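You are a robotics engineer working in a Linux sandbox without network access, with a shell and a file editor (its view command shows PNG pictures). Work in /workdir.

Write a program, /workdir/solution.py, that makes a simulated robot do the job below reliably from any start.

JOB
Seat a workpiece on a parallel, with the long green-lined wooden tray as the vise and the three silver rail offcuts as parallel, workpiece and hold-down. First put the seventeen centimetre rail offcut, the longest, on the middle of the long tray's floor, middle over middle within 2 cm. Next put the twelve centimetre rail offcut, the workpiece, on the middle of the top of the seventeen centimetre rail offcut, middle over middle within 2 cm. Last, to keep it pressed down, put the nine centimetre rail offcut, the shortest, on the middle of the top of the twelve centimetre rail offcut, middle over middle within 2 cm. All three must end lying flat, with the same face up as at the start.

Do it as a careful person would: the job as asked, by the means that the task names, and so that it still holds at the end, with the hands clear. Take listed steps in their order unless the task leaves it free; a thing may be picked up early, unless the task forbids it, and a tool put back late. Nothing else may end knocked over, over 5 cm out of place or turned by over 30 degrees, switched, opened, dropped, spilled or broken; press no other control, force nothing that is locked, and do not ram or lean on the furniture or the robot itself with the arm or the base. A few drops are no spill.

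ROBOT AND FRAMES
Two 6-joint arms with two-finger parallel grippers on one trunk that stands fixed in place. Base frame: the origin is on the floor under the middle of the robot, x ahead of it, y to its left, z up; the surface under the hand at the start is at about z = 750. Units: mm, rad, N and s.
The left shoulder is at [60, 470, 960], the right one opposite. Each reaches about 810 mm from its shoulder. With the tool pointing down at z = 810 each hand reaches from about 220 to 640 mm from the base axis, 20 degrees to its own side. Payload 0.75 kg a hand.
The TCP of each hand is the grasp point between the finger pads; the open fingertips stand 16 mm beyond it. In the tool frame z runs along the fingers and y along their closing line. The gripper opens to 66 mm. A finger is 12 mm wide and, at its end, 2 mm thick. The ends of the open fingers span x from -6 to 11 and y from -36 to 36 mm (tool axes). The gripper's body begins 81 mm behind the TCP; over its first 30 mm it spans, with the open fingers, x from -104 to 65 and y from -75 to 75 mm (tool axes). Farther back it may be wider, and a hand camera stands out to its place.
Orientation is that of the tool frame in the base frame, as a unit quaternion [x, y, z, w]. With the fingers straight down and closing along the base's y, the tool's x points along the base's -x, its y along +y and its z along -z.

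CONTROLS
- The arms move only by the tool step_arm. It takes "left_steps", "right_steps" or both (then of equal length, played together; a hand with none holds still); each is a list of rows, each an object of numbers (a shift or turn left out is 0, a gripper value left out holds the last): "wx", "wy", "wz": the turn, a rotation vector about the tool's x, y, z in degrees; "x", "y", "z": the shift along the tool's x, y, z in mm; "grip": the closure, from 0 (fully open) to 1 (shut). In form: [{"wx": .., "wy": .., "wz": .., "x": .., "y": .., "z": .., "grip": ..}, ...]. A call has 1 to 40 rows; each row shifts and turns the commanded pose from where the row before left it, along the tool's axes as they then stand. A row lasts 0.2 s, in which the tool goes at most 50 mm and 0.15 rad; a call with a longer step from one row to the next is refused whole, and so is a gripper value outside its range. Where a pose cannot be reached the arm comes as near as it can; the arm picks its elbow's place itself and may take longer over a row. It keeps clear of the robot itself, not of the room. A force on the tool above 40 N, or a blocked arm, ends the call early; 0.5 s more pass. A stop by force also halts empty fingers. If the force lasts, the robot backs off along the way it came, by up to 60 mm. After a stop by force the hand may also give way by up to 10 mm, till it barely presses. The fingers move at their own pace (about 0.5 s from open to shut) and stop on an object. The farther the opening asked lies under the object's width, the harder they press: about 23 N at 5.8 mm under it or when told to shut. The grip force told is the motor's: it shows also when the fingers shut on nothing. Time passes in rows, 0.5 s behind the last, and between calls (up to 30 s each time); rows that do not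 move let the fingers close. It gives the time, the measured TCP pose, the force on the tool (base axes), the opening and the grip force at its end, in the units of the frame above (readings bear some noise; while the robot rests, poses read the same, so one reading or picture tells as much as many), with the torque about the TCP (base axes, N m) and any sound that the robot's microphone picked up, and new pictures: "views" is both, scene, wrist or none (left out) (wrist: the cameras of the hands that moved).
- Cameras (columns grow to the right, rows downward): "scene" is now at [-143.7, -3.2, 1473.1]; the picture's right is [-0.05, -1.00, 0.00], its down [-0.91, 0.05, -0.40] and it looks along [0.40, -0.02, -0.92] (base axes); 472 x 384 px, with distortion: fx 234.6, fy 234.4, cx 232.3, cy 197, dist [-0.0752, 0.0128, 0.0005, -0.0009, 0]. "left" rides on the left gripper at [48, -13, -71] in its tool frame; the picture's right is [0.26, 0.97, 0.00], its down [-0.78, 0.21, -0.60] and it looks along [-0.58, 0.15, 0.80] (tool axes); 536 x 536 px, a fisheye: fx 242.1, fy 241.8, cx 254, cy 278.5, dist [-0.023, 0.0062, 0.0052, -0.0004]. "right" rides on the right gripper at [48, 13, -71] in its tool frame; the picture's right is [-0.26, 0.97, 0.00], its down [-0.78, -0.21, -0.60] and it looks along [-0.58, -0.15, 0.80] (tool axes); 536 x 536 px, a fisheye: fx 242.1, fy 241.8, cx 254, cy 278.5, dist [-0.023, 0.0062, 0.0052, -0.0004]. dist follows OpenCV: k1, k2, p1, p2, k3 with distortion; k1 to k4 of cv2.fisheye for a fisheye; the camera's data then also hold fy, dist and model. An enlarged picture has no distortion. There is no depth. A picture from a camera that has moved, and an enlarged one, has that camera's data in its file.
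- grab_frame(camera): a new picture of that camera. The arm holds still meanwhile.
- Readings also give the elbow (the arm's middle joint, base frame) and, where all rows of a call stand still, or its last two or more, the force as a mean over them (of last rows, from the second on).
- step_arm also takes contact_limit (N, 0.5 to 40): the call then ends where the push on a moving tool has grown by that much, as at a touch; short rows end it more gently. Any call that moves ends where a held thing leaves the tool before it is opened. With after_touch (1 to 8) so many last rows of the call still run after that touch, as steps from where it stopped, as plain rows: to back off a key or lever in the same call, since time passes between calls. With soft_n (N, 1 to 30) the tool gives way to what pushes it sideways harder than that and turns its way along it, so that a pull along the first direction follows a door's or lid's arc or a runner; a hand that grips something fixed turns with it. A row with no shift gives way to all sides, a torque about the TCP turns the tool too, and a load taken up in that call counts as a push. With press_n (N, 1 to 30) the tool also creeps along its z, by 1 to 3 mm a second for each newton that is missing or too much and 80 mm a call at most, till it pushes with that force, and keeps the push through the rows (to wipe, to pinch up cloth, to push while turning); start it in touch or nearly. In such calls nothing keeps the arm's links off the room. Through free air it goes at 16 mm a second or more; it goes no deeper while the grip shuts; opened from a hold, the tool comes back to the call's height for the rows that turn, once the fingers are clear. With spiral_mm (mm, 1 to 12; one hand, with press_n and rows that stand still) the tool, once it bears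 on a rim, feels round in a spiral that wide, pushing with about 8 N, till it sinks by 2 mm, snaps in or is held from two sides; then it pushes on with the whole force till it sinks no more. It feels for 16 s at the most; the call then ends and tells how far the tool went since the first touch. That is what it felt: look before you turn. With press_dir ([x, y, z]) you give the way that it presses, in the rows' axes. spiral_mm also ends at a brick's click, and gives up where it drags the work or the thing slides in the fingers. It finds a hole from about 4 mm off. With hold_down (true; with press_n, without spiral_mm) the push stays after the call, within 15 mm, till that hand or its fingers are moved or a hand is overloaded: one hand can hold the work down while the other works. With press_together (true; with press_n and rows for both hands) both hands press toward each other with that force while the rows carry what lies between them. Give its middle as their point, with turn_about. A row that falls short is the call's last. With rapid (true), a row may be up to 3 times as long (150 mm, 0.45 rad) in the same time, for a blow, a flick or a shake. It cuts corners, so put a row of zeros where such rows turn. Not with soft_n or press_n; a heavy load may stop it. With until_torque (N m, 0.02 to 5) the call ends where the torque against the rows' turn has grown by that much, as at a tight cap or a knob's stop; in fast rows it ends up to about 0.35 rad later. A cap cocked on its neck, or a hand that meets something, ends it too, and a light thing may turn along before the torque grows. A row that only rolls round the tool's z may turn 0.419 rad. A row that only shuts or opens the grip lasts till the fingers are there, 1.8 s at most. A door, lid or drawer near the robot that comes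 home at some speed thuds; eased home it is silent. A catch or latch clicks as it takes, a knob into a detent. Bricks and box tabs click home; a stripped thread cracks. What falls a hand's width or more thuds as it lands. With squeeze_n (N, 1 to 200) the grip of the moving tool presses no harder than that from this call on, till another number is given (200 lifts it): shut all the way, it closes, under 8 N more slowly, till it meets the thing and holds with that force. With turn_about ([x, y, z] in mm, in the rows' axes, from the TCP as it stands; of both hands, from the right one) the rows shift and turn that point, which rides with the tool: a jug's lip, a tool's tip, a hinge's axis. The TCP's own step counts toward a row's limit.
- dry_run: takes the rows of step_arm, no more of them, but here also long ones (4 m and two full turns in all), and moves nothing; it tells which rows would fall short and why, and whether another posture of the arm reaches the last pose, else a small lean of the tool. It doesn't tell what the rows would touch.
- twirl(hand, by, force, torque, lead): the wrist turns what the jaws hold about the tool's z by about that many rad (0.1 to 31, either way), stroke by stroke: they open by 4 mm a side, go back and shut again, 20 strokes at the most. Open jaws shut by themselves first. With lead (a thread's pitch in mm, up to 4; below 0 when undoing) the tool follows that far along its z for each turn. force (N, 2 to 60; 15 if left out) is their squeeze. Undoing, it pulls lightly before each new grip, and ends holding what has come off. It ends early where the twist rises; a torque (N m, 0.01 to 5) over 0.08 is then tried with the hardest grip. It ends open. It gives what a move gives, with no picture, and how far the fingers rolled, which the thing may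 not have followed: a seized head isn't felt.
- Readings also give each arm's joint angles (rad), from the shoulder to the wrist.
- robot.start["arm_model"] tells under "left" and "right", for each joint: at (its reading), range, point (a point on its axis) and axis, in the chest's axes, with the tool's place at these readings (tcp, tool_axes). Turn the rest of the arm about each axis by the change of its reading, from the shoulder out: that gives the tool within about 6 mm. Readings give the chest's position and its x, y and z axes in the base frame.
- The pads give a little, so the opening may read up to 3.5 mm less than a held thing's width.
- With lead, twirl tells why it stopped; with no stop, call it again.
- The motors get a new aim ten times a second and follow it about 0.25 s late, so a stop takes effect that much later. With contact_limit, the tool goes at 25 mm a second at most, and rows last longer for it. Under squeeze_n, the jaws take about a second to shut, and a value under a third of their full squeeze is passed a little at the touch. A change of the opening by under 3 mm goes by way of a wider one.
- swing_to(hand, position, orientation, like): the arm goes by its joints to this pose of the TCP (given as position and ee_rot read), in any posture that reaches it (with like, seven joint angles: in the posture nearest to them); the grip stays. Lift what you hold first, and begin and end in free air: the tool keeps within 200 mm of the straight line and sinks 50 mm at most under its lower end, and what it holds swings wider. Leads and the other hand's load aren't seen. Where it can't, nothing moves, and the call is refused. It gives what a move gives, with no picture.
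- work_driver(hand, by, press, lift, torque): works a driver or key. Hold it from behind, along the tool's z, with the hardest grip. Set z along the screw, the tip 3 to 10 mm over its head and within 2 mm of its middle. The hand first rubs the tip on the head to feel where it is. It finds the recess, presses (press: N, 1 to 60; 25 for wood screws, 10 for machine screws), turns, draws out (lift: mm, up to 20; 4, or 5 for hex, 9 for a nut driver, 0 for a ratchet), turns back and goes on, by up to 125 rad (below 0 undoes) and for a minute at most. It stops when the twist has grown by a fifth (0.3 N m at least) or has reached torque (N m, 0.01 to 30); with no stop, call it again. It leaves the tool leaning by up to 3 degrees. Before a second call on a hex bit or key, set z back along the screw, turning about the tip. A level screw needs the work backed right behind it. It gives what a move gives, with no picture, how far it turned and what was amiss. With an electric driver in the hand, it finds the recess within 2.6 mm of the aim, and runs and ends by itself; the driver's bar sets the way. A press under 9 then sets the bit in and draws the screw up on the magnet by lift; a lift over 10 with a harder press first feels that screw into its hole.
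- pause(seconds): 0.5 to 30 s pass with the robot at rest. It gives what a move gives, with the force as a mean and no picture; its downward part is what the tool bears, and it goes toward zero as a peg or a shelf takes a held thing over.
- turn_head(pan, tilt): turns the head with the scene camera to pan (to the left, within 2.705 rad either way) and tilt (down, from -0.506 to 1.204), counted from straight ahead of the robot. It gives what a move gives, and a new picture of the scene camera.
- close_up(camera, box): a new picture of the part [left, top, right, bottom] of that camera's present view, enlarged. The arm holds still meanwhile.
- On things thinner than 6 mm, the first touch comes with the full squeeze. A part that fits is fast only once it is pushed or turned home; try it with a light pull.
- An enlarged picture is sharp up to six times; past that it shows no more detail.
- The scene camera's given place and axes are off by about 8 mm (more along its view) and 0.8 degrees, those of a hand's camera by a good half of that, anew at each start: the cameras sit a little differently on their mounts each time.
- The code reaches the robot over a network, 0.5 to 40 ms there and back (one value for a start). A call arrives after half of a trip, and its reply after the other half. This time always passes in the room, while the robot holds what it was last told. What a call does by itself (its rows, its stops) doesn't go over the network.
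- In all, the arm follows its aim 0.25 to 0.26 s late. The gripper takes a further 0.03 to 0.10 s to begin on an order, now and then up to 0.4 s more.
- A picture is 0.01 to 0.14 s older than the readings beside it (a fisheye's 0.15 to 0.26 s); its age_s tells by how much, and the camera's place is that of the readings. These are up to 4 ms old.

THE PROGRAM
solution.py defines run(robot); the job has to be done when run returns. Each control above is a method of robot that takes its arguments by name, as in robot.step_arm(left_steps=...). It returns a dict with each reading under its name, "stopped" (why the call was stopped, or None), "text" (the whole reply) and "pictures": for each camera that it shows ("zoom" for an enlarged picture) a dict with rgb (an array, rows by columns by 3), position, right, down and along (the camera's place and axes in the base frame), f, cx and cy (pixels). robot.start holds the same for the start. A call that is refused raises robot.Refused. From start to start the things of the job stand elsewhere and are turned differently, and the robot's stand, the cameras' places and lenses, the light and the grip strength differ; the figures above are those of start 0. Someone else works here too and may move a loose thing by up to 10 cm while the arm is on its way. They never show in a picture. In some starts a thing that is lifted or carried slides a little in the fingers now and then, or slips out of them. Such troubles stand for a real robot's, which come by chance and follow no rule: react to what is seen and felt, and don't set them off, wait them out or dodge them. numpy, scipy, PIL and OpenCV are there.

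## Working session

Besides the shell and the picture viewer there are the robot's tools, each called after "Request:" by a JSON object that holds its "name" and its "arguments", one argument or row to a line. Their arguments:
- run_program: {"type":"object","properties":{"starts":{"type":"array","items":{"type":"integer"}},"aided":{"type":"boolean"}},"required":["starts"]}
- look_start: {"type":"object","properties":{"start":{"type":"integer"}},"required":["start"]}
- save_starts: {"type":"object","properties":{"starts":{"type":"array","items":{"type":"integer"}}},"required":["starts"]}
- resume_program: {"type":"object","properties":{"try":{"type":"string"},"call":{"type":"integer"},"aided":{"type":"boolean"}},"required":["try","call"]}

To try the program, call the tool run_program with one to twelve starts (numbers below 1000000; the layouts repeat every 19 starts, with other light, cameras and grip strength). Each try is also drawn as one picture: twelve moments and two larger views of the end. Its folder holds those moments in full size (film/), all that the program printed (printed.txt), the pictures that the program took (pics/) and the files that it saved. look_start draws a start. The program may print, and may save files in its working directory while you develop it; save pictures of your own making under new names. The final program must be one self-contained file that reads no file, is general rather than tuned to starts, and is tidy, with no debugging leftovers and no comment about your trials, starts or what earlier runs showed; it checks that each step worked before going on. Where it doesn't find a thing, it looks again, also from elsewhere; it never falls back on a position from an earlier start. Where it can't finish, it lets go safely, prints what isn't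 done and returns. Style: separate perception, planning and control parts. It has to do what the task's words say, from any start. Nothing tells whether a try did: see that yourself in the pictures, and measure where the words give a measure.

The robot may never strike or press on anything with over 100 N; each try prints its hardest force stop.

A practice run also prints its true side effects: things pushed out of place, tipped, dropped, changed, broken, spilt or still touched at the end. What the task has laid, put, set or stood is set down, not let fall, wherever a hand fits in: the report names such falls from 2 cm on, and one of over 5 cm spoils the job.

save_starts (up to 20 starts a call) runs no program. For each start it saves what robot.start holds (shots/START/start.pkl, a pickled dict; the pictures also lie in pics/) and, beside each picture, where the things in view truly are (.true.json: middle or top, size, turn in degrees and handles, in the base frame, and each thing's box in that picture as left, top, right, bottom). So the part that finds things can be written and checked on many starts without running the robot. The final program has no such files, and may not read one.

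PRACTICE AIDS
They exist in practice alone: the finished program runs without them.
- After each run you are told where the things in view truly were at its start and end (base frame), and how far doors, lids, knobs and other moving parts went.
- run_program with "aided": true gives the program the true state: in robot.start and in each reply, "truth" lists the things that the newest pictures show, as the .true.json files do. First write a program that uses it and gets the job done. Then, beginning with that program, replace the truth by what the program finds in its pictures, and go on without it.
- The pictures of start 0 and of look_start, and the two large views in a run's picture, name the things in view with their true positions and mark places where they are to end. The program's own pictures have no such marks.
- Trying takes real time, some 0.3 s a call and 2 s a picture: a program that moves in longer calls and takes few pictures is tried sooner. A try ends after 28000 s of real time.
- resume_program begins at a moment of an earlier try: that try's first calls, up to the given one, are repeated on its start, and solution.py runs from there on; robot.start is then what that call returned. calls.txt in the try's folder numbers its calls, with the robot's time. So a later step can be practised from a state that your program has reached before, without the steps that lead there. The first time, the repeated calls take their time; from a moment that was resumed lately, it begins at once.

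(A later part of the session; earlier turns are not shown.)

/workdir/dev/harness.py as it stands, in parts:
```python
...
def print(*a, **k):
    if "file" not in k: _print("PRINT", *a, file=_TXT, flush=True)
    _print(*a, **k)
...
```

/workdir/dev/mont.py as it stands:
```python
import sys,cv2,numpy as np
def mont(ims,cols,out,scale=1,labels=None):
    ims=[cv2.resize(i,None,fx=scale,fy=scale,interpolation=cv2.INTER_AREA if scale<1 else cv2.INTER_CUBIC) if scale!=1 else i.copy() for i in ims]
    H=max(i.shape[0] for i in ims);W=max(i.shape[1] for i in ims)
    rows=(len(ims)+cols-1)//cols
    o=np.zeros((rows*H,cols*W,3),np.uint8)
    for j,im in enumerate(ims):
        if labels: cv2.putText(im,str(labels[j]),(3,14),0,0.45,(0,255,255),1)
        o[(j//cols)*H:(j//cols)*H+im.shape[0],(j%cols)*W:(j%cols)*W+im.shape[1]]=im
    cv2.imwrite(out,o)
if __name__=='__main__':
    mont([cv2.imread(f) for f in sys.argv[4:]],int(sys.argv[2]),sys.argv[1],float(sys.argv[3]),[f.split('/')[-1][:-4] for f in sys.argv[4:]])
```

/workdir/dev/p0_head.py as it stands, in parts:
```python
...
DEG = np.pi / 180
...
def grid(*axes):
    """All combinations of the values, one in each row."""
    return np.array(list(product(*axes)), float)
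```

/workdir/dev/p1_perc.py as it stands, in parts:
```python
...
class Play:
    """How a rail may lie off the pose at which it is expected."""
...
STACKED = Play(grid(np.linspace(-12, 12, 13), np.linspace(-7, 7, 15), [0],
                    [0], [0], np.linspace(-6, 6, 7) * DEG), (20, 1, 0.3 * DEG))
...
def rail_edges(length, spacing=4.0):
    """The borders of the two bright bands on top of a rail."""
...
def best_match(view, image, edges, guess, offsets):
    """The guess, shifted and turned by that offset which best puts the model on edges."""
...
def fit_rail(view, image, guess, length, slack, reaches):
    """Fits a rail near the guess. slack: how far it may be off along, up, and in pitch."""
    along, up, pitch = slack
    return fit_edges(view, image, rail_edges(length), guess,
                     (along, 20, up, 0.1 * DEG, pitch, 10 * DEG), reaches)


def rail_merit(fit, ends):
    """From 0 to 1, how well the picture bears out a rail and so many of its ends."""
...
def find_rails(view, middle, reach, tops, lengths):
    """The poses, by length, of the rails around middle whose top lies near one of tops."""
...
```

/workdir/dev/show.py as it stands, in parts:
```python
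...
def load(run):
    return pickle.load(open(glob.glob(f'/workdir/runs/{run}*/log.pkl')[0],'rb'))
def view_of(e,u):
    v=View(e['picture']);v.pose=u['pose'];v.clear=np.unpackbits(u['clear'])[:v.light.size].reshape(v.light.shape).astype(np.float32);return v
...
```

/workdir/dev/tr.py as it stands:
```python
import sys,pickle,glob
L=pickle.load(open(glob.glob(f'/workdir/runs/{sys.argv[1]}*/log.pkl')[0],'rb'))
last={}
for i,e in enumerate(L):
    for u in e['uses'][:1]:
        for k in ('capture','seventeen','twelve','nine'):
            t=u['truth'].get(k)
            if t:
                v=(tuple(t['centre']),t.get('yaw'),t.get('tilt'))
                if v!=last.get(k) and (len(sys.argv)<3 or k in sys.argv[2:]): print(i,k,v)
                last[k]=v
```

Request:
{"name": "run_program", "arguments": {
  "starts": [16,3,10,1,17,12],
  "aided": true
}}

```text
start 16: the program ran to its end; ended at 207 s after 146 calls; force stops 0; side effects: none; picture: runs/013_start16/film.png
truly, at the start (base frame, mm): seventeen centimetre rail offcut middle [206.0, -70.0, 763.0], turned 0.0 degrees; capture tray top [330.0, -50.0, 755.0], turned 0.0 degrees; twelve centimetre rail offcut middle [283.0, -377.0, 763.0], turned -90.0 degrees; nine centimetre rail offcut middle [382.0, 171.0, 763.0], turned -90.0 degrees; clock rocker middle [519.0, -320.0, 813.0], turned to -6.0 degrees (shut -6.0, open 6.0); clock reset button middle [471.0, -337.0, 771.0], slid to -0.0 (shut 0.0, open 3.0); clock start button middle [471.0, -298.0, 771.0], slid to -0.0 (shut 0.0, open 3.0); clock power switch middle [471.0, -385.0, 772.0], slid to 14.0 (shut 0.0, open 14.0); clock minutes button middle [471.0, -259.0, 771.0], slid to -0.0 (shut 0.0, open 3.0); chess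 clock middle [513.0, -320.0, 779.0], turned -90.0 degrees; battery lid middle [560.0, -320.0, 778.0], turned to -0.0 degrees (shut 0.0, open 88.0); battery lid catch middle [566.0, -358.0, 781.0], slid to 0.0 (shut 0.0, open 9.0); capture tray middle [330.0, -50.0, 758.0], turned 0.0 degrees; eraser middle [465.0, -185.0, 756.0], turned -15.0 degrees; score card middle [510.0, -90.0, 750.0], turned -86.0 degrees; black pawn middle [613.0, -562.0, 813.0], turned -90.0 degrees
truly, at the end (base frame, mm): seventeen centimetre rail offcut middle [331.0, -51.0, 768.0], turned 0.0 degrees; capture tray top [330.0, -50.0, 755.0], turned 0.0 degrees; twelve centimetre rail offcut middle [332.0, -52.0, 793.0], turned 179.0 degrees; nine centimetre rail offcut middle [329.0, -54.0, 818.0], turned 179.0 degrees; weighing tray middle [380.0, 370.0, 758.0], turned -90.0 degrees; clock rocker middle [519.0, -320.0, 813.0], turned to -6.0 degrees (shut -6.0, open 6.0); clock start button middle [471.0, -298.0, 771.0], slid to -0.0 (shut 0.0, open 3.0); clock minutes button middle [471.0, -259.0, 771.0], slid to -0.0 (shut 0.0, open 3.0); kitchen scale tare button middle [514.0, 315.0, 769.0], slid to -0.0 (shut 0.0, open 2.0); chess clock middle [513.0, -320.0, 779.0], turned -90.0 degrees; battery lid middle [560.0, -320.0, 778.0], turned to -0.0 degrees (shut 0.0, open 88.0); sponge middle [500.0, 215.0, 766.0]; eraser middle [465.0, -185.0, 756.0], turned -15.0 degrees; black king middle [558.0, -613.0, 834.0], turned -96.0 degrees; kitchen scale middle [600.0, 370.0, 759.0], turned -90.0 degrees; black pawn middle [613.0, -562.0, 813.0], turned -90.0 degrees
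truly, parts that move: clock rocker turns from -6 (shut) to 6 (open) degrees: -6 at the start, -6 to -6 on the way, -6 at the end; clock reset button slides from 0 (shut) to 3 (open) mm: -0 at the start, -0 to -0 on the way, -0 at the end; clock start button slides from 0 (shut) to 3 (open) mm: -0 at the start, -0 to -0 on the way, -0 at the end; clock power switch slides from 0 (shut) to 14 (open) mm: 14 at the start, 14 to 14 on the way, 14 at the end; clock minutes button slides from 0 (shut) to 3 (open) mm: -0 at the start, -0 to -0 on the way, -0 at the end; battery lid turns from 0 (shut) to 88 (open) degrees: -0 at the start, -0 to -0 on the way, -0 at the end; battery lid catch slides from 0 (shut) to 9 (open) mm: 0 at the start, 0 to 0 on the way, 0 at the end; kitchen scale tare button slides from 0 (shut) to 2 (open) mm: -0 at the start, -0 to -0 on the way, -0 at the end
Setback: the rail is no longer under the hand.
Done: the three rails are stacked in the middle of the tray.
170r0L25 170r0L5 120r10 90l10 calls 146 pics 40 t 207 real 372

start 3: the program ran to its end; ended at 221 s after 143 calls; force stops 0; side effects: none; picture: runs/013_start3/film.png
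truly, at the start (base frame, mm): seventeen centimetre rail offcut middle [253.0, 27.0, 763.0], turned 0.0 degrees; capture tray top [376.0, -114.0, 755.0], turned -6.0 degrees; twelve centimetre rail offcut middle [263.0, -292.0, 763.0], turned -90.0 degrees; nine centimetre rail offcut middle [412.0, 327.0, 763.0], turned -90.0 degrees; sponge middle [550.0, 265.0, 766.0]; capture tray middle [376.0, -114.0, 758.0], turned -6.0 degrees; weighing tray middle [430.0, 420.0, 758.0], turned -90.0 degrees; eraser middle [515.0, -135.0, 756.0], turned -15.0 degrees; clock minutes button middle [521.0, -209.0, 771.0], slid to -0.0 (shut 0.0, open 3.0); rubber stamp middle [670.0, 90.0, 789.0], turned -80.0 degrees; clock start button middle [521.0, -248.0, 771.0], slid to -0.0 (shut 0.0, open 3.0); score card middle [560.0, -40.0, 750.0], turned -86.0 degrees; clock rocker middle [569.0, -270.0, 813.0], turned to -6.0 degrees (shut -6.0, open 6.0); clock reset button middle [521.0, -287.0, 771.0], slid to -0.0 (shut 0.0, open 3.0); chess clock middle [563.0, -270.0, 779.0], turned -90.0 degrees; pencil middle [635.0, -40.0, 754.0], turned -96.0 degrees
truly, at the end (base frame, mm): seventeen centimetre rail offcut middle [377.0, -113.0, 768.0], turned -6.0 degrees; capture tray top [376.0, -114.0, 755.0], turned -6.0 degrees; twelve centimetre rail offcut middle [377.0, -112.0, 793.0], turned -6.0 degrees; nine centimetre rail offcut middle [377.0, -111.0, 818.0], turned 174.0 degrees; weighing tray middle [430.0, 420.0, 758.0], turned -90.0 degrees; clock power switch middle [521.0, -335.0, 772.0], slid to 14.0 (shut 0.0, open 14.0); clock reset button middle [521.0, -287.0, 771.0], slid to -0.0 (shut 0.0, open 3.0); clock rocker middle [569.0, -270.0, 813.0], turned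 to -6.0 degrees (shut -6.0, open 6.0); kitchen scale tare button middle [564.0, 365.0, 769.0], slid to -0.0 (shut 0.0, open 2.0); sponge middle [550.0, 265.0, 766.0]; chess clock middle [563.0, -270.0, 779.0], turned -90.0 degrees; capture tray middle [376.0, -114.0, 758.0], turned -6.0 degrees; black king middle [608.0, -563.0, 834.0], turned -96.0 degrees; battery lid middle [610.0, -270.0, 778.0], turned to -0.0 degrees (shut 0.0, open 88.0); eraser middle [515.0, -135.0, 756.0], turned -15.0 degrees; black pawn middle [663.0, -512.0, 813.0], turned -90.0 degrees
truly, parts that move: clock minutes button slides from 0 (shut) to 3 (open) mm: -0 at the start, -0 to -0 on the way, -0 at the end; clock start button slides from 0 (shut) to 3 (open) mm: -0 at the start, -0 to -0 on the way, -0 at the end; clock rocker turns from -6 (shut) to 6 (open) degrees: -6 at the start, -6 to -6 on the way, -6 at the end; clock reset button slides from 0 (shut) to 3 (open) mm: -0 at the start, -0 to -0 on the way, -0 at the end; battery lid turns from 0 (shut) to 88 (open) degrees: -0 at the start, -0 to -0 on the way, -0 at the end; battery lid catch slides from 0 (shut) to 9 (open) mm: 0 at the start, 0 to 0 on the way, 0 at the end; clock power switch slides from 0 (shut) to 14 (open) mm: 14 at the start, 14 to 14 on the way, 14 at the end; kitchen scale tare button slides from 0 (shut) to 2 (open) mm: -0 at the start, -0 to -0 on the way, -0 at the end
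Done: the three rails are stacked in the middle of the tray.
170r0 120r0 90l0relay 90r0 calls 143 pics 41 t 221 real 382

start 10: the program ran to its end; ended at 257 s after 162 calls; force stops 0; side effects: none; picture: runs/013_start10/film.png
truly, at the start (base frame, mm): seventeen centimetre rail offcut middle [300.0, 1.0, 763.0], turned 0.0 degrees; capture tray top [469.0, 74.0, 755.0], turned -3.0 degrees; twelve centimetre rail offcut middle [433.0, -310.0, 763.0], turned -90.0 degrees; nine centimetre rail offcut middle [297.0, 158.0, 763.0], turned -90.0 degrees; capture tray middle [469.0, 74.0, 758.0], turned -3.0 degrees; clock start button middle [571.0, -198.0, 771.0], slid to -0.0 (shut 0.0, open 3.0); clock minutes button middle [571.0, -159.0, 771.0], slid to -0.0 (shut 0.0, open 3.0); clock reset button middle [571.0, -237.0, 771.0], slid to -0.0 (shut 0.0, open 3.0); clock rocker middle [619.0, -220.0, 813.0], turned to -6.0 degrees (shut -6.0, open 6.0); eraser middle [565.0, -85.0, 756.0], turned -15.0 degrees; chess clock middle [613.0, -220.0, 779.0], turned -90.0 degrees; sponge middle [600.0, 315.0, 766.0]; battery lid middle [660.0, -220.0, 778.0], turned to -0.0 degrees (shut 0.0, open 88.0); score card middle [610.0, 10.0, 750.0], turned -86.0 degrees; weighing tray middle [480.0, 470.0, 758.0], turned -90.0 degrees; rubber stamp middle [720.0, 140.0, 789.0], turned -80.0 degrees
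truly, at the end (base frame, mm): seventeen centimetre rail offcut middle [470.0, 74.0, 768.0], turned -2.0 degrees; capture tray top [469.0, 74.0, 755.0], turned -3.0 degrees; twelve centimetre rail offcut middle [472.0, 74.0, 793.0], turned -2.0 degrees; nine centimetre rail offcut middle [472.0, 73.0, 818.0], turned 178.0 degrees; weighing tray middle [480.0, 470.0, 758.0], turned -90.0 degrees; kitchen scale tare button middle [614.0, 415.0, 769.0], slid to -0.0 (shut 0.0, open 2.0); sponge middle [600.0, 315.0, 766.0]; clock start button middle [571.0, -198.0, 771.0], slid to -0.0 (shut 0.0, open 3.0); clock rocker middle [619.0, -220.0, 813.0], turned to -6.0 degrees (shut -6.0, open 6.0); black king middle [658.0, -513.0, 834.0], turned -96.0 degrees; chess clock middle [613.0, -220.0, 779.0], turned -90.0 degrees; clock minutes button middle [571.0, -159.0, 771.0], slid to -0.0 (shut 0.0, open 3.0)
truly, parts that move: clock start button slides from 0 (shut) to 3 (open) mm: -0 at the start, -0 to -0 on the way, -0 at the end; clock minutes button slides from 0 (shut) to 3 (open) mm: -0 at the start, -0 to -0 on the way, -0 at the end; clock reset button slides from 0 (shut) to 3 (open) mm: -0 at the start, -0 to -0 on the way, -0 at the end; clock rocker turns from -6 (shut) to 6 (open) degrees: -6 at the start, -6 to -6 on the way, -6 at the end; battery lid turns from 0 (shut) to 88 (open) degrees: -0 at the start, -0 to -0 on the way, -0 at the end; clock power switch slides from 0 (shut) to 14 (open) mm: 14 at the start, 14 to 14 on the way, 14 at the end; kitchen scale tare button slides from 0 (shut) to 2 (open) mm: -0 at the start, -0 to -0 on the way, -0 at the end; ink pad lid turns from 0 (shut) to 130 (open) degrees: -0 at the start, -0 to -0 on the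 way, -0 at the end
Setback: the rail is no longer under the hand.
Done: the three rails are stacked in the middle of the tray.
170l0 120r0relay 120l5 90l10 90l10 calls 162 pics 51 t 257 real 440

start 1: the program ran to its end; ended at 187 s after 122 calls; force stops 0; side effects: none; picture: runs/013_start1/film.png
truly, at the start (base frame, mm): seventeen centimetre rail offcut middle [243.0, -123.0, 763.0], turned 0.0 degrees; capture tray top [333.0, -27.0, 755.0], turned -180.0 degrees; twelve centimetre rail offcut middle [384.0, -399.0, 763.0], turned -90.0 degrees; nine centimetre rail offcut middle [405.0, 224.0, 763.0], turned -90.0 degrees; capture tray middle [333.0, -27.0, 758.0], turned -180.0 degrees; clock start button middle [521.0, -298.0, 771.0], slid to -0.0 (shut 0.0, open 3.0); clock reset button middle [521.0, -337.0, 771.0], slid to -0.0 (shut 0.0, open 3.0); clock minutes button middle [521.0, -259.0, 771.0], slid to -0.0 (shut 0.0, open 3.0); clock rocker middle [569.0, -320.0, 813.0], turned to -6.0 degrees (shut -6.0, open 6.0); clock power switch middle [521.0, -385.0, 772.0], slid to 14.0 (shut 0.0, open 14.0); chess clock middle [563.0, -320.0, 779.0], turned -90.0 degrees; eraser middle [515.0, -185.0, 756.0], turned -15.0 degrees; score card middle [560.0, -90.0, 750.0], turned -86.0 degrees; sponge middle [550.0, 215.0, 766.0]; battery lid middle [610.0, -320.0, 778.0], turned to -0.0 degrees (shut 0.0, open 88.0); rubber stamp middle [670.0, 40.0, 789.0], turned -80.0 degrees
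truly, at the end (base frame, mm): seventeen centimetre rail offcut middle [335.0, -26.0, 768.0], turned 0.0 degrees; capture tray top [333.0, -27.0, 755.0], turned -180.0 degrees; twelve centimetre rail offcut middle [335.0, -25.0, 793.0], turned 0.0 degrees; nine centimetre rail offcut middle [339.0, -21.0, 818.0], turned -180.0 degrees; weighing tray middle [430.0, 370.0, 758.0], turned -90.0 degrees; clock rocker middle [569.0, -320.0, 813.0], turned to -6.0 degrees (shut -6.0, open 6.0); chess clock middle [563.0, -320.0, 779.0], turned -90.0 degrees; kitchen scale tare button middle [564.0, 315.0, 769.0], slid to -0.0 (shut 0.0, open 2.0); battery lid middle [610.0, -320.0, 778.0], turned to -0.0 degrees (shut 0.0, open 88.0); sponge middle [550.0, 215.0, 766.0]; eraser middle [515.0, -185.0, 756.0], turned -15.0 degrees; black king middle [608.0, -613.0, 834.0], turned -96.0 degrees; kitchen scale middle [650.0, 370.0, 759.0], turned -90.0 degrees; black pawn middle [663.0, -562.0, 813.0], turned -90.0 degrees
truly, parts that move: clock start button slides from 0 (shut) to 3 (open) mm: -0 at the start, -0 to -0 on the way, -0 at the end; clock reset button slides from 0 (shut) to 3 (open) mm: -0 at the start, -0 to -0 on the way, -0 at the end; clock minutes button slides from 0 (shut) to 3 (open) mm: -0 at the start, -0 to -0 on the way, -0 at the end; clock rocker turns from -6 (shut) to 6 (open) degrees: -6 at the start, -6 to -6 on the way, -6 at the end; clock power switch slides from 0 (shut) to 14 (open) mm: 14 at the start, 14 to 14 on the way, 14 at the end; battery lid turns from 0 (shut) to 88 (open) degrees: -0 at the start, -0 to -0 on the way, -0 at the end; kitchen scale tare button slides from 0 (shut) to 2 (open) mm: -0 at the start, -0 to -0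 on the way, -0 at the end; battery lid catch slides from 0 (shut) to 9 (open) mm: 0 at the start, 0 to 0 on the way, 0 at the end
Setback: the rail is no longer under the hand.
Done: the three rails are stacked in the middle of the tray.
170r0 170r0 120r0 90l5 calls 122 pics 38 t 187 real 338

start 17: the program ran to its end; ended at 171 s after 113 calls; force stops 0; side effects: none; picture: runs/013_start17/film.png
truly, at the start (base frame, mm): seventeen centimetre rail offcut middle [288.0, -83.0, 763.0], turned 0.0 degrees; capture tray top [380.0, 0.0, 755.0], turned 0.0 degrees; twelve centimetre rail offcut middle [403.0, -174.0, 763.0], turned -90.0 degrees; nine centimetre rail offcut middle [423.0, 239.0, 763.0], turned -90.0 degrees; clock minutes button middle [521.0, -209.0, 771.0], slid to -0.0 (shut 0.0, open 3.0); eraser middle [515.0, -135.0, 756.0], turned -15.0 degrees; clock start button middle [521.0, -248.0, 771.0], slid to -0.0 (shut 0.0, open 3.0); capture tray middle [380.0, 0.0, 758.0], turned 0.0 degrees; clock rocker middle [569.0, -270.0, 813.0], turned to -6.0 degrees (shut -6.0, open 6.0); clock reset button middle [521.0, -287.0, 771.0], slid to -0.0 (shut 0.0, open 3.0); chess clock middle [563.0, -270.0, 779.0], turned -90.0 degrees; clock power switch middle [521.0, -335.0, 772.0], slid to 14.0 (shut 0.0, open 14.0); score card middle [560.0, -40.0, 750.0], turned -86.0 degrees; battery lid middle [610.0, -270.0, 778.0], turned to -0.0 degrees (shut 0.0, open 88.0); pencil middle [635.0, -40.0, 754.0], turned -96.0 degrees; sponge middle [550.0, 265.0, 766.0]
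truly, at the end (base frame, mm): seventeen centimetre rail offcut middle [379.0, 2.0, 768.0], turned 0.0 degrees; capture tray top [379.0, 0.0, 755.0], turned 0.0 degrees; twelve centimetre rail offcut middle [382.0, 2.0, 793.0], turned 1.0 degrees; nine centimetre rail offcut middle [383.0, 1.0, 818.0], turned -179.0 degrees; weighing tray middle [430.0, 420.0, 758.0], turned -90.0 degrees; clock reset button middle [521.0, -287.0, 771.0], slid to -0.0 (shut 0.0, open 3.0); clock rocker middle [569.0, -270.0, 813.0], turned to -6.0 degrees (shut -6.0, open 6.0); kitchen scale tare button middle [564.0, 365.0, 769.0], slid to -0.0 (shut 0.0, open 2.0); clock start button middle [521.0, -248.0, 771.0], slid to -0.0 (shut 0.0, open 3.0); sponge middle [550.0, 265.0, 766.0]; clock minutes button middle [521.0, -209.0, 771.0], slid to -0.0 (shut 0.0, open 3.0); chess clock middle [563.0, -270.0, 779.0], turned -90.0 degrees; black king middle [608.0, -563.0, 834.0], turned -96.0 degrees; battery lid middle [610.0, -270.0, 778.0], turned to -0.0 degrees (shut 0.0, open 88.0); black pawn middle [663.0, -512.0, 813.0], turned -90.0 degrees; eraser middle [515.0, -135.0, 756.0], turned -15.0 degrees
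truly, parts that move: clock minutes button slides from 0 (shut) to 3 (open) mm: -0 at the start, -0 to -0 on the way, -0 at the end; clock start button slides from 0 (shut) to 3 (open) mm: -0 at the start, -0 to -0 on the way, -0 at the end; clock rocker turns from -6 (shut) to 6 (open) degrees: -6 at the start, -6 to -6 on the way, -6 at the end; clock reset button slides from 0 (shut) to 3 (open) mm: -0 at the start, -0 to -0 on the way, -0 at the end; clock power switch slides from 0 (shut) to 14 (open) mm: 14 at the start, 14 to 14 on the way, 14 at the end; battery lid turns from 0 (shut) to 88 (open) degrees: -0 at the start, -0 to -0 on the way, -0 at the end; kitchen scale tare button slides from 0 (shut) to 2 (open) mm: -0 at the start, -0 to -0 on the way, -0 at the end; battery lid catch slides from 0 (shut) to 9 (open) mm: 0 at the start, 0 to 0 on the way, 0 at the end
Done: the three rails are stacked in the middle of the tray.
170r0 120r5 90l5 calls 113 pics 32 t 171 real 305

start 12: the program ran to its end; ended at 296 s after 159 calls; force stops 0; side effects: none; picture: runs/013_start12/film.png
truly, at the start (base frame, mm): seventeen centimetre rail offcut middle [290.0, -101.0, 763.0], turned 0.0 degrees; capture tray top [434.0, -44.0, 755.0], turned -175.0 degrees; twelve centimetre rail offcut middle [314.0, -300.0, 763.0], turned -90.0 degrees; nine centimetre rail offcut middle [427.0, 140.0, 763.0], turned -90.0 degrees; capture tray middle [434.0, -44.0, 758.0], turned -175.0 degrees; clock reset button middle [571.0, -287.0, 771.0], slid to -0.0 (shut 0.0, open 3.0); clock start button middle [571.0, -248.0, 771.0], slid to -0.0 (shut 0.0, open 3.0); clock rocker middle [619.0, -270.0, 813.0], turned to -6.0 degrees (shut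 -6.0, open 6.0); clock minutes button middle [571.0, -209.0, 771.0], slid to -0.0 (shut 0.0, open 3.0); chess clock middle [613.0, -270.0, 779.0], turned -90.0 degrees; eraser middle [565.0, -135.0, 756.0], turned -15.0 degrees; battery lid middle [660.0, -270.0, 778.0], turned to -0.0 degrees (shut 0.0, open 88.0); score card middle [610.0, -40.0, 750.0], turned -86.0 degrees; sponge middle [600.0, 265.0, 766.0]; pencil middle [685.0, -40.0, 754.0], turned -96.0 degrees; rubber stamp middle [720.0, 90.0, 789.0], turned -80.0 degrees
truly, at the end (base frame, mm): seventeen centimetre rail offcut middle [433.0, -44.0, 768.0], turned 5.0 degrees; capture tray top [434.0, -44.0, 755.0], turned -175.0 degrees; twelve centimetre rail offcut middle [314.0, -300.0, 763.0], turned -90.0 degrees; nine centimetre rail offcut middle [427.0, 140.0, 763.0], turned -90.0 degrees; weighing tray middle [480.0, 420.0, 758.0], turned -90.0 degrees; clock rocker middle [619.0, -270.0, 813.0], turned to -6.0 degrees (shut -6.0, open 6.0); kitchen scale tare button middle [614.0, 365.0, 769.0], slid to -0.0 (shut 0.0, open 2.0); sponge middle [600.0, 265.0, 766.0]; chess clock middle [613.0, -270.0, 779.0], turned -90.0 degrees; black king middle [658.0, -563.0, 834.0], turned -96.0 degrees
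truly, parts that move: clock reset button slides from 0 (shut) to 3 (open) mm: -0 at the start, -0 to -0 on the way, -0 at the end; clock start button slides from 0 (shut) to 3 (open) mm: -0 at the start, -0 to -0 on the way, -0 at the end; clock rocker turns from -6 (shut) to 6 (open) degrees: -6 at the start, -6 to -6 on the way, -6 at the end; clock minutes button slides from 0 (shut) to 3 (open) mm: -0 at the start, -0 to -0 on the way, -0 at the end; battery lid turns from 0 (shut) to 88 (open) degrees: -0 at the start, -0 to -0 on the way, -0 at the end; battery lid catch slides from 0 (shut) to 9 (open) mm: 0 at the start, 0 to 0 on the way, 0 at the end; clock power switch slides from 0 (shut) to 14 (open) mm: 14 at the start, 14 to 14 on the way, 14 at the end; kitchen scale tare button slides from 0 (shut) to 2 (open) mm: -0 at the start, -0 to -0 on the way, -0 at the end
Setback: the rail is no longer under the hand.
Setback: the rail is no longer under the hand.
Setback: the rail is no longer under the hand.
Setback: the rail is no longer under the hand.
Setback: the rail is no longer under the hand.
Setback: the rail is no longer under the hand.
Setback: the rail is no longer under the hand.
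Setback: the rail is no longer under the hand.
Setback: the rail is no longer under the hand.
Not done: the 120 mm rail is not seated.
Not done: the 90 mm rail is not seated.
170r0 170r0 120r5 120r5 120r5 120r5 120r5 120r5 120r5 120r5 calls 159 pics 71 t 296 real 462
```

```bash
cd /workdir && grep -v '^   [cd]' runs/013_start12/trace.txt | sed -n 1,48p | cut -c1-165; for s in 16 10 1; do echo "== $s"; grep -v '^   [cd]' runs/013_start$s/trace.txt | grep -B4 'PRINT Set' | cut -c1-165; done
```

```text
  #1 tray [433.9 -44.  752.5] h94.8 p0.0 si1.00/1.00 en1.00/1.00 true [434.0, -44.0, 758.0] -175.0
  #1 find [170, 120, 90] 170 [ 290.8 -100.8  762.1] h90.0 p-0.0 true [290.0, -101.0, 763.0] 0.0; 90 [429.7 139.9 757. ] h-0.1 p-0.0 true [427.0, 140.0, 763.0] -90.0
  #2 find [120] 120 [ 316.6 -300.4  759.3] h0.1 p-0.0 true [314.0, -300.0, 763.0] -90.0
  #3 find [] 
  #4 fingers [ 9.8  4.6 -9.2]
  #4 tray [419.8 -37.  755. ] h95.7 p0.0 tilt [-1.4  4.5] rise -8.9 si1.00/0.99 en1.00/0.75 true [434.0, -44.0, 758.0] -175.0
  #5 find [170] 170 [275.4 -92.3 762.2] h91.7 p-0.7 true [290.0, -101.0, 763.0] 0.0
PLAN 170 right pitch 0 lean 0 [275.4 -92.3 762.5] h91.7 p0.0 -> [419.8 -37.  767.5] h95.7 p0.0
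  #6 trackL 170 None d None si0.28/1.0 sl0.38/1.0 fr0.00/1.0 ba0.00/1.0 true [304.0, -185.0, 763.0] 0.0
  #6 find [170] 
PRINT Setback: the rail is no longer under the hand.
  #8 tray [433.7 -44.1 752.5] h94.8 p-0.0 si1.00/1.00 en1.00/1.00 true [434.0, -44.0, 758.0] -175.0
  #8 find [170, 120, 90] 90 [429.7 139.9 756.8] h-0.1 p-0.0 true [427.0, 140.0, 763.0] -90.0
  #9 find [170, 120] 170 [ 304.6 -184.6  762.8] h89.9 p-0.1 true [304.0, -185.0, 763.0] 0.0; 120 [ 316.6 -300.4  759.3] h0.2 p-0.0 true [314.0, -300.0, 763.0] -90.0
  #10 find [] 
  #11 tray None si0.00/0.99 en0.98/0.84 true [434.0, -44.0, 758.0] -175.0
  #11 tray [418.6 -36.9 755. ] h95.9 p0.0 tilt [-1.3  4.7] rise -9.4 si1.00/0.94 en1.00/0.89 true [434.0, -44.0, 758.0] -175.0
  #12 find [170] 170 [ 290.5 -178.1  762.6] h91.7 p-1.9 true [304.0, -185.0, 763.0] 0.0
PLAN 170 right pitch 0 lean 0 [ 290.5 -178.1  762.6] h91.7 p0.0 -> [418.6 -36.9 767.5] h95.9 p0.0
  #13 trackL 170 [ 294.  -181.3  761.5] h92.0 p1.5 d [-3.3 -3.4 -1.1] si0.98/1.0 sl1.00/1.0 fr1.00/1.0 ba1.00/1.0 true [304.0, -185.0, 763.0] 0.0
  #14 trackL 170 [ 294.1 -180.6  760.8] h92.0 p1.3 d [ 0.7 -0.1 -0.7] si0.96/1.0 sl1.00/1.0 fr1.00/1.0 ba0.00/0.0 true [304.0, -185.0, 763.0] 0.0
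  #15 trackH 170 [ 294.6 -180.6  761.1] h92.1 p1.5 d [-0.  -0.5  0.3] si0.99/0.9 sl1.00/0.9 fr1.00/1.0 ba0.00/0.0 true [304.0, -185.0, 763.0] 0.0
  #16 trackH 170 [ 292.5 -182.6  801.5] h91.8 p1.5 d [ 0.  -0.1 -0.2] si1.00/0.6 sl1.00/0.9 fr1.00/1.0 ba0.00/0.0 true [301.0, -187.0, 803.0] 0.0
     held [ 2.8 -0.1  8.4] h0.0 p1.9
  #17 trackH 170 [420.3 -56.8 803.4] h95.8 p0.1 d [ 0.   0.2 -0.2] si1.00/0.6 sl1.00/0.9 fr1.00/1.0 ba0.00/0.0 true [429.0, -61.0, 805.0] 4.0 TILT2
     held [2.7 0.2 8.7] h0.1 p2.2
  #17 tray [425.4 -40.9 755. ] h96.4 p0.0 tilt [-2.1  3.7] rise -9.3 si1.00/0.46 en1.00/0.17 true [434.0, -44.0, 758.0] -175.0
  #18 trackH 170 [425.2 -40.4 779.3] h96.4 p-0.2 d [-0.  -0.3  0.3] si1.00/0.6 sl1.00/0.9 fr1.00/1.0 ba0.00/0.0 true [434.0, -45.0, 781.0] 5.0 TILT1
     held [ 2.8 -0.1  8.3] h0.1 p2.0
  #18 tray [426.1 -40.9 755. ] h96.2 p0.0 tilt [-2.1  3.6] rise -8.8 si1.00/0.38 en1.00/0.11 true [434.0, -44.0, 758.0] -175.0
  #19 tray [426.8 -41.2 755. ] h96.1 p0.0 tilt [-1.9  3.6] rise -9.4 si1.00/0.78 en1.00/0.70 true [434.0, -44.0, 758.0] -175.0
  #19 trackS 170 [425.2 -41.5 767.4] h96.5 p-0.0 d [-0.1  1.6 -0.1] si1.00/1.0 sl1.00/1.0 fr1.00/1.0 ba1.00/1.0 true [433.0, -44.0, 768.0] 5.0
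  #20 find [120] 120 [ 306.8 -300.   761.9] h1.5 p3.4 true [314.0, -300.0, 763.0] -90.0
PLAN 120 right pitch 5 lean 0 [ 306.8 -300.   762.5] h-178.5 p0.0 -> [425.2 -41.5 792.5] h96.5 p0.0
  #21 trackL 120 None d None si0.74/1.0 sl0.93/1.0 fr0.00/1.0 ba0.00/1.0 true [314.0, -300.0, 763.0] -90.0
  #21 find [120] 
PRINT Setback: the rail is no longer under the hand.
  #23 tray [433.4 -44.  752.9] h94.8 p-0.0 si1.00/1.00 en1.00/1.00 true [434.0, -44.0, 758.0] -175.0
  #23 find [120, 90] 90 [429.6 139.9 756.8] h-0.1 p-0.0 true [427.0, 140.0, 763.0] -90.0
  #24 find [120] 120 [ 316.7 -300.5  759.1] h0.2 p-0.0 true [314.0, -300.0, 763.0] -90.0
  #25 find [] 
  #26 tray [419.1 -37.1 755. ] h95.8 p0.0 tilt [-1.3  4.5] rise -9.3 si1.00/0.96 en1.00/0.89 true [434.0, -44.0, 758.0] -175.0
  #27 find [120] 120 [ 303.4 -298.   762.9] h1.5 p2.7 true [314.0, -300.0, 763.0] -90.0
PLAN 120 right pitch 5 lean 0 [ 303.4 -298.   762.9] h-178.5 p0.0 -> [417.4 -37.4 792.5] h96.2 p0.0
  #28 trackL 120 None d None si0.72/1.0 sl0.90/1.0 fr0.00/1.0 ba0.00/1.0 true [314.0, -300.0, 763.0] -90.0
  #28 find [120] 
PRINT Setback: the rail is no longer under the hand.
  #30 tray [433.5 -44.  752.8] h94.8 p0.0 si1.00/1.00 en1.00/1.00 true [434.0, -44.0, 758.0] -175.0
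== 16
  #6 find [170] 170 [204.7 -65.4 762.8] h95.8 p1.7 true [206.0, -70.0, 763.0] 0.0
PLAN 170 right pitch 0 lean 25 [204.7 -65.4 762.8] h95.8 p0.0 -> [324.8 -48.5 767.5] h95.3 p0.0
  #7 trackL 170 None d None si0.29/1.0 sl0.30/1.0 fr0.00/1.0 ba0.00/1.0 true [234.0, -136.0, 763.0] 0.0
  #7 find [170] 
PRINT Setback: the rail is no longer under the hand.
== 10
  #35 find [90] 90 [292.6 162.1 762.9] h3.0 p-1.6 true [297.0, 158.0, 763.0] -90.0
PLAN 90 left pitch 10 lean 0 [292.6 162.1 762.9] h-177.0 p0.0 -> [470.6  80.2 817.5] h-89.5 p0.0
  #36 trackL 90 None d None si0.05/1.0 sl0.00/1.0 fr0.00/1.0 ba0.00/1.0 true [315.0, 227.0, 763.0] -90.0
  #36 find [90] 
PRINT Setback: the rail is no longer under the hand.
== 1
  #5 find [170] 170 [ 233.3 -120.1  764.8] h88.4 p-3.3 true [243.0, -123.0, 763.0] 0.0
PLAN 170 right pitch 0 lean 0 [ 233.3 -120.1  764.8] h88.4 p0.0 -> [325.5 -25.4 767.5] h91.1 p0.0
  #6 trackL 170 None d None si0.87/1.0 sl0.88/1.0 fr0.00/1.0 ba0.00/1.0 true [236.0, -153.0, 763.0] 0.0
  #6 find [170] 
PRINT Setback: the rail is no longer under the hand.
```

```bash
cd /workdir && python dev/show.py 013_start12 1.5 20 21
```

```text
(no output)
```

View /workdir/dev/a.png

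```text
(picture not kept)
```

```bash
cd /workdir/dev && cat > t11.py <<'E'
# regression of find_rails / track_rail(LYING, STACKED) over the logs; usage: t11.py find|track OUT [patchfile]
from show import *
from multiprocessing import Pool
cv2.setNumThreads(1)
if len(sys.argv)>3: exec(open(sys.argv[3]).read())
NM={170:'seventeen',120:'twelve',90:'nine'}
runs=sorted(p.split('/')[-2] for p in glob.glob('/workdir/runs/0*/log.pkl') if p.split('/')[-2]>='009')
def one(run):
    L=load(run);out=[]
    for i,e in enumerate(L[:60]):
        for j,u in enumerate(e['uses']):
            if u['kind']!=sys.argv[1] or u.get('held') or u.get('stub'): continue
            v=view_of(e,u);t=time.time()
            if u['kind']=='find':
                if not u['lengths']: continue
                ls=[170,120,90]
                r=find_rails(v,u['middle'],u['reach'],u['tops'],ls)
            else:
                ls=[u['length']];stacked=any(w['kind']=='tray' for w in e['uses'])
                r={ls[0]:track_rail(v,u['guess'],ls[0],STACKED if stacked else LYING)}
            for l in ls:
                T=u['truth'].get(NM[l]);P=r.get(l)
                out.append(((run,i,j,l,v.fisheye),P,T and T['centre'],time.time()-t))
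    return out
with Pool(2) as p: R=sum(p.map(one,runs,1),[])
pickle.dump(R,open(sys.argv[2],'wb'))
err=[np.hypot(*(P[:2,3]-T[:2])) for k,P,T,t in R if P is not None and T]
print(len(R),'found',len(err),'false',sum(e>30 for e in err),'time',np.mean([r[3] for r in R]).round(2))
for k,P,T,t in R:
    if P is not None and T and np.hypot(*(P[:2,3]-T[:2]))>30: print('  FALSE',k,P[:3,3],T)
E
cat > cmp.py <<'E'
import pickle,sys,numpy as np
np.set_printoptions(precision=1,suppress=True)
A,B=(pickle.load(open(f,'rb')) for f in sys.argv[1:3])
A={a[0]:a for a in A};g=[];l=[]
for k,Q,T,_ in B:
    if k not in A: continue
    P=A[k][1]
    if (P is None)!=(Q is None): (g if P is None else l).append(f"{k[0][1:3]}s{k[0][9:]}#{k[1]}:{k[3]}")
    elif P is not None and np.linalg.norm(P[:3,3]-Q[:3,3])>(2.5 if k[4] else 12): print('diff',k,P[:3,3],Q[:3,3],T)
print('gained',len(g),*g);print('lost',len(l),*l)
E
cat > pa.py <<'E'
LYING = Play(grid(np.linspace(-20, 20, 15), np.linspace(-8, 8, 13), np.linspace(-9, 9, 7),
                  [0], [0], np.linspace(-3, 3, 3) * DEG), (20, 8, 6 * DEG))
def track_rail(view, guess, length, play):
    image = view.outline
    starts = guess, best_match(view, image, rail_edges(length), guess, play.offsets)
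    fits = [fit_rail(view, image, start, length, play.slack, (3, 2, 1.5)) for start in starts]
    fit = max(fits, key=lambda fit: rail_merit(fit, ends=1) + 0.1 * rail_merit(fit, ends=2))
    return fit.pose if rail_merit(fit, ends=1) > 0.7 else None
E
time python t11.py track /tmp/ta.pkl; python t11.py track /tmp/tb.pkl pa.py; python cmp.py /tmp/ta.pkl /tmp/tb.pkl
```

```text
212 found 188 false 1 time 0.17
  FALSE ('012_start9', 32, 1, 90, True) [436.  -44.9 817.5] [320.0, 147.0, 763.0]
212 found 198 false 1 time 0.26
  FALSE ('012_start9', 32, 1, 90, True) [436.  -44.9 817.5] [320.0, 147.0, 763.0]
diff ('012_start16', 20, 0, 170, True) [204.6 -72.1 751.6] [204.8 -66.8 752.9] [206.0, -70.0, 763.0]
diff ('012_start9', 8, 0, 170, True) [222.1 -69.1 763.3] [221.7 -76.3 765.1] [229.0, -77.0, 763.0]
gained 12 13s1#21:120 13s1#28:120 13s1#35:120 13s1#42:120 13s1#49:120 13s1#56:120 13s12#21:120 13s12#28:120 13s12#35:120 13s12#42:120 13s12#49:120 13s12#56:120
lost 2 12s16#9:170 12s16#44:170
real	0m22.118s
user	0m40.628s
sys	0m2.006s
```

```bash
cd /workdir && sed -i "s#runs/{run}\*/log.pkl#runs/{run}/log.pkl#" dev/show.py dev/tr.py && grep -E '#3[23] ' runs/012_start9/trace.txt | cut -c1-170; grep -h trackS runs/01*/trace.txt | sed -E 's/.*trackS ([0-9]+) (None|\[).*(si.*ba[^ ]*).*/\1 \2 \3/' | sort | uniq -c | sort -k3,3 -k1,1nr
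```

```text
  #32 tray [440.2 -37.3 755. ] h88.0 p0.0 tilt [-2.6 -2.3] rise 3.6 si1.00/1.00 en1.00/0.83 true [444.0, -42.0, 758.0] -1.0
  #32 trackS 90 [436.  -44.9 817.5] h88.5 p-0.0 d [-12.8   4.6  -0. ] si0.55/1.0 sl0.81/1.0 fr0.00/1.0 ba1.00/1.0 true [320.0, 147.0, 763.0] -86.0
  #32 trackS 120 [441.5 -32.4 792.4] h87.9 p-0.0 d [ 0.4 -0.9 -0.1] si1.00/1.0 sl0.76/1.0 fr0.75/1.0 ba1.00/1.0 true [446.0, -37.0, 793.0] -1.0
      1 120 None si0.07/1.0 sl0.95/1.0 fr1.00/1.0 ba0.00/1.0
      1 120 None si0.28/1.0 sl0.86/1.0 fr1.00/1.0 ba0.12/1.0
      1 170 None si0.00/1.0 sl0.00/1.0 fr0.38/1.0 ba0.00/1.0
      1 90 None si0.29/1.0 sl0.98/1.0 fr0.25/0.5 ba0.88/1.0
      1 90 None si0.38/1.0 sl0.85/1.0 fr0.50/0.2 ba0.88/1.0
      7 170 [ si1.00/1.0 sl1.00/1.0 fr1.00/1.0 ba1.00/1.0
      4 170 [ si1.00/1.0 sl0.89/1.0 fr1.00/1.0 ba1.00/1.0
      4 90 [ si1.00/1.0 sl1.00/1.0 fr1.00/1.0 ba1.00/1.0
      1 120 [ si0.93/1.0 sl0.79/1.0 fr0.62/1.0 ba1.00/1.0
      1 120 [ si0.93/1.0 sl0.98/1.0 fr1.00/1.0 ba1.00/1.0
      1 120 [ si0.97/1.0 sl0.90/1.0 fr0.50/1.0 ba1.00/1.0
      1 120 [ si0.97/1.0 sl1.00/1.0 fr1.00/1.0 ba1.00/1.0
      1 120 [ si1.00/0.9 sl0.98/0.8 fr0.00/0.0 ba1.00/1.0
      1 120 [ si1.00/0.9 sl1.00/0.8 fr0.00/0.0 ba1.00/1.0
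      1 120 [ si1.00/1.0 sl0.76/1.0 fr0.50/1.0 ba1.00/1.0
      1 120 [ si1.00/1.0 sl0.76/1.0 fr0.75/1.0 ba1.00/1.0
      1 120 [ si1.00/1.0 sl0.83/1.0 fr0.25/1.0 ba1.00/1.0
      1 120 [ si1.00/1.0 sl0.93/1.0 fr0.38/1.0 ba1.00/1.0
      1 120 [ si1.00/1.0 sl0.93/1.0 fr0.62/1.0 ba1.00/1.0
      1 120 [ si1.00/1.0 sl0.95/1.0 fr0.38/1.0 ba1.00/1.0
      1 120 [ si1.00/1.0 sl1.00/1.0 fr1.00/1.0 ba1.00/1.0
      1 170 [ si1.00/1.0 sl0.82/1.0 fr1.00/1.0 ba1.00/1.0
      1 170 [ si1.00/1.0 sl0.93/1.0 fr1.00/1.0 ba1.00/1.0
      1 170 [ si1.00/1.0 sl0.95/1.0 fr1.00/1.0 ba1.00/1.0
      1 170 [ si1.00/1.0 sl0.99/1.0 fr1.00/1.0 ba1.00/1.0
      1 90 [ si0.55/1.0 sl0.81/1.0 fr0.00/1.0 ba1.00/1.0
      1 90 [ si0.83/1.0 sl1.00/1.0 fr1.00/1.0 ba0.38/1.0
      1 90 [ si0.98/1.0 sl1.00/1.0 fr1.00/1.0 ba1.00/1.0
      1 90 [ si1.00/1.0 sl0.79/1.0 fr0.62/1.0 ba1.00/1.0
      1 90 [ si1.00/1.0 sl1.00/1.0 fr0.75/1.0 ba1.00/1.0
      1 90 [ si1.00/1.0 sl1.00/1.0 fr0.88/1.0 ba1.00/1.0
```

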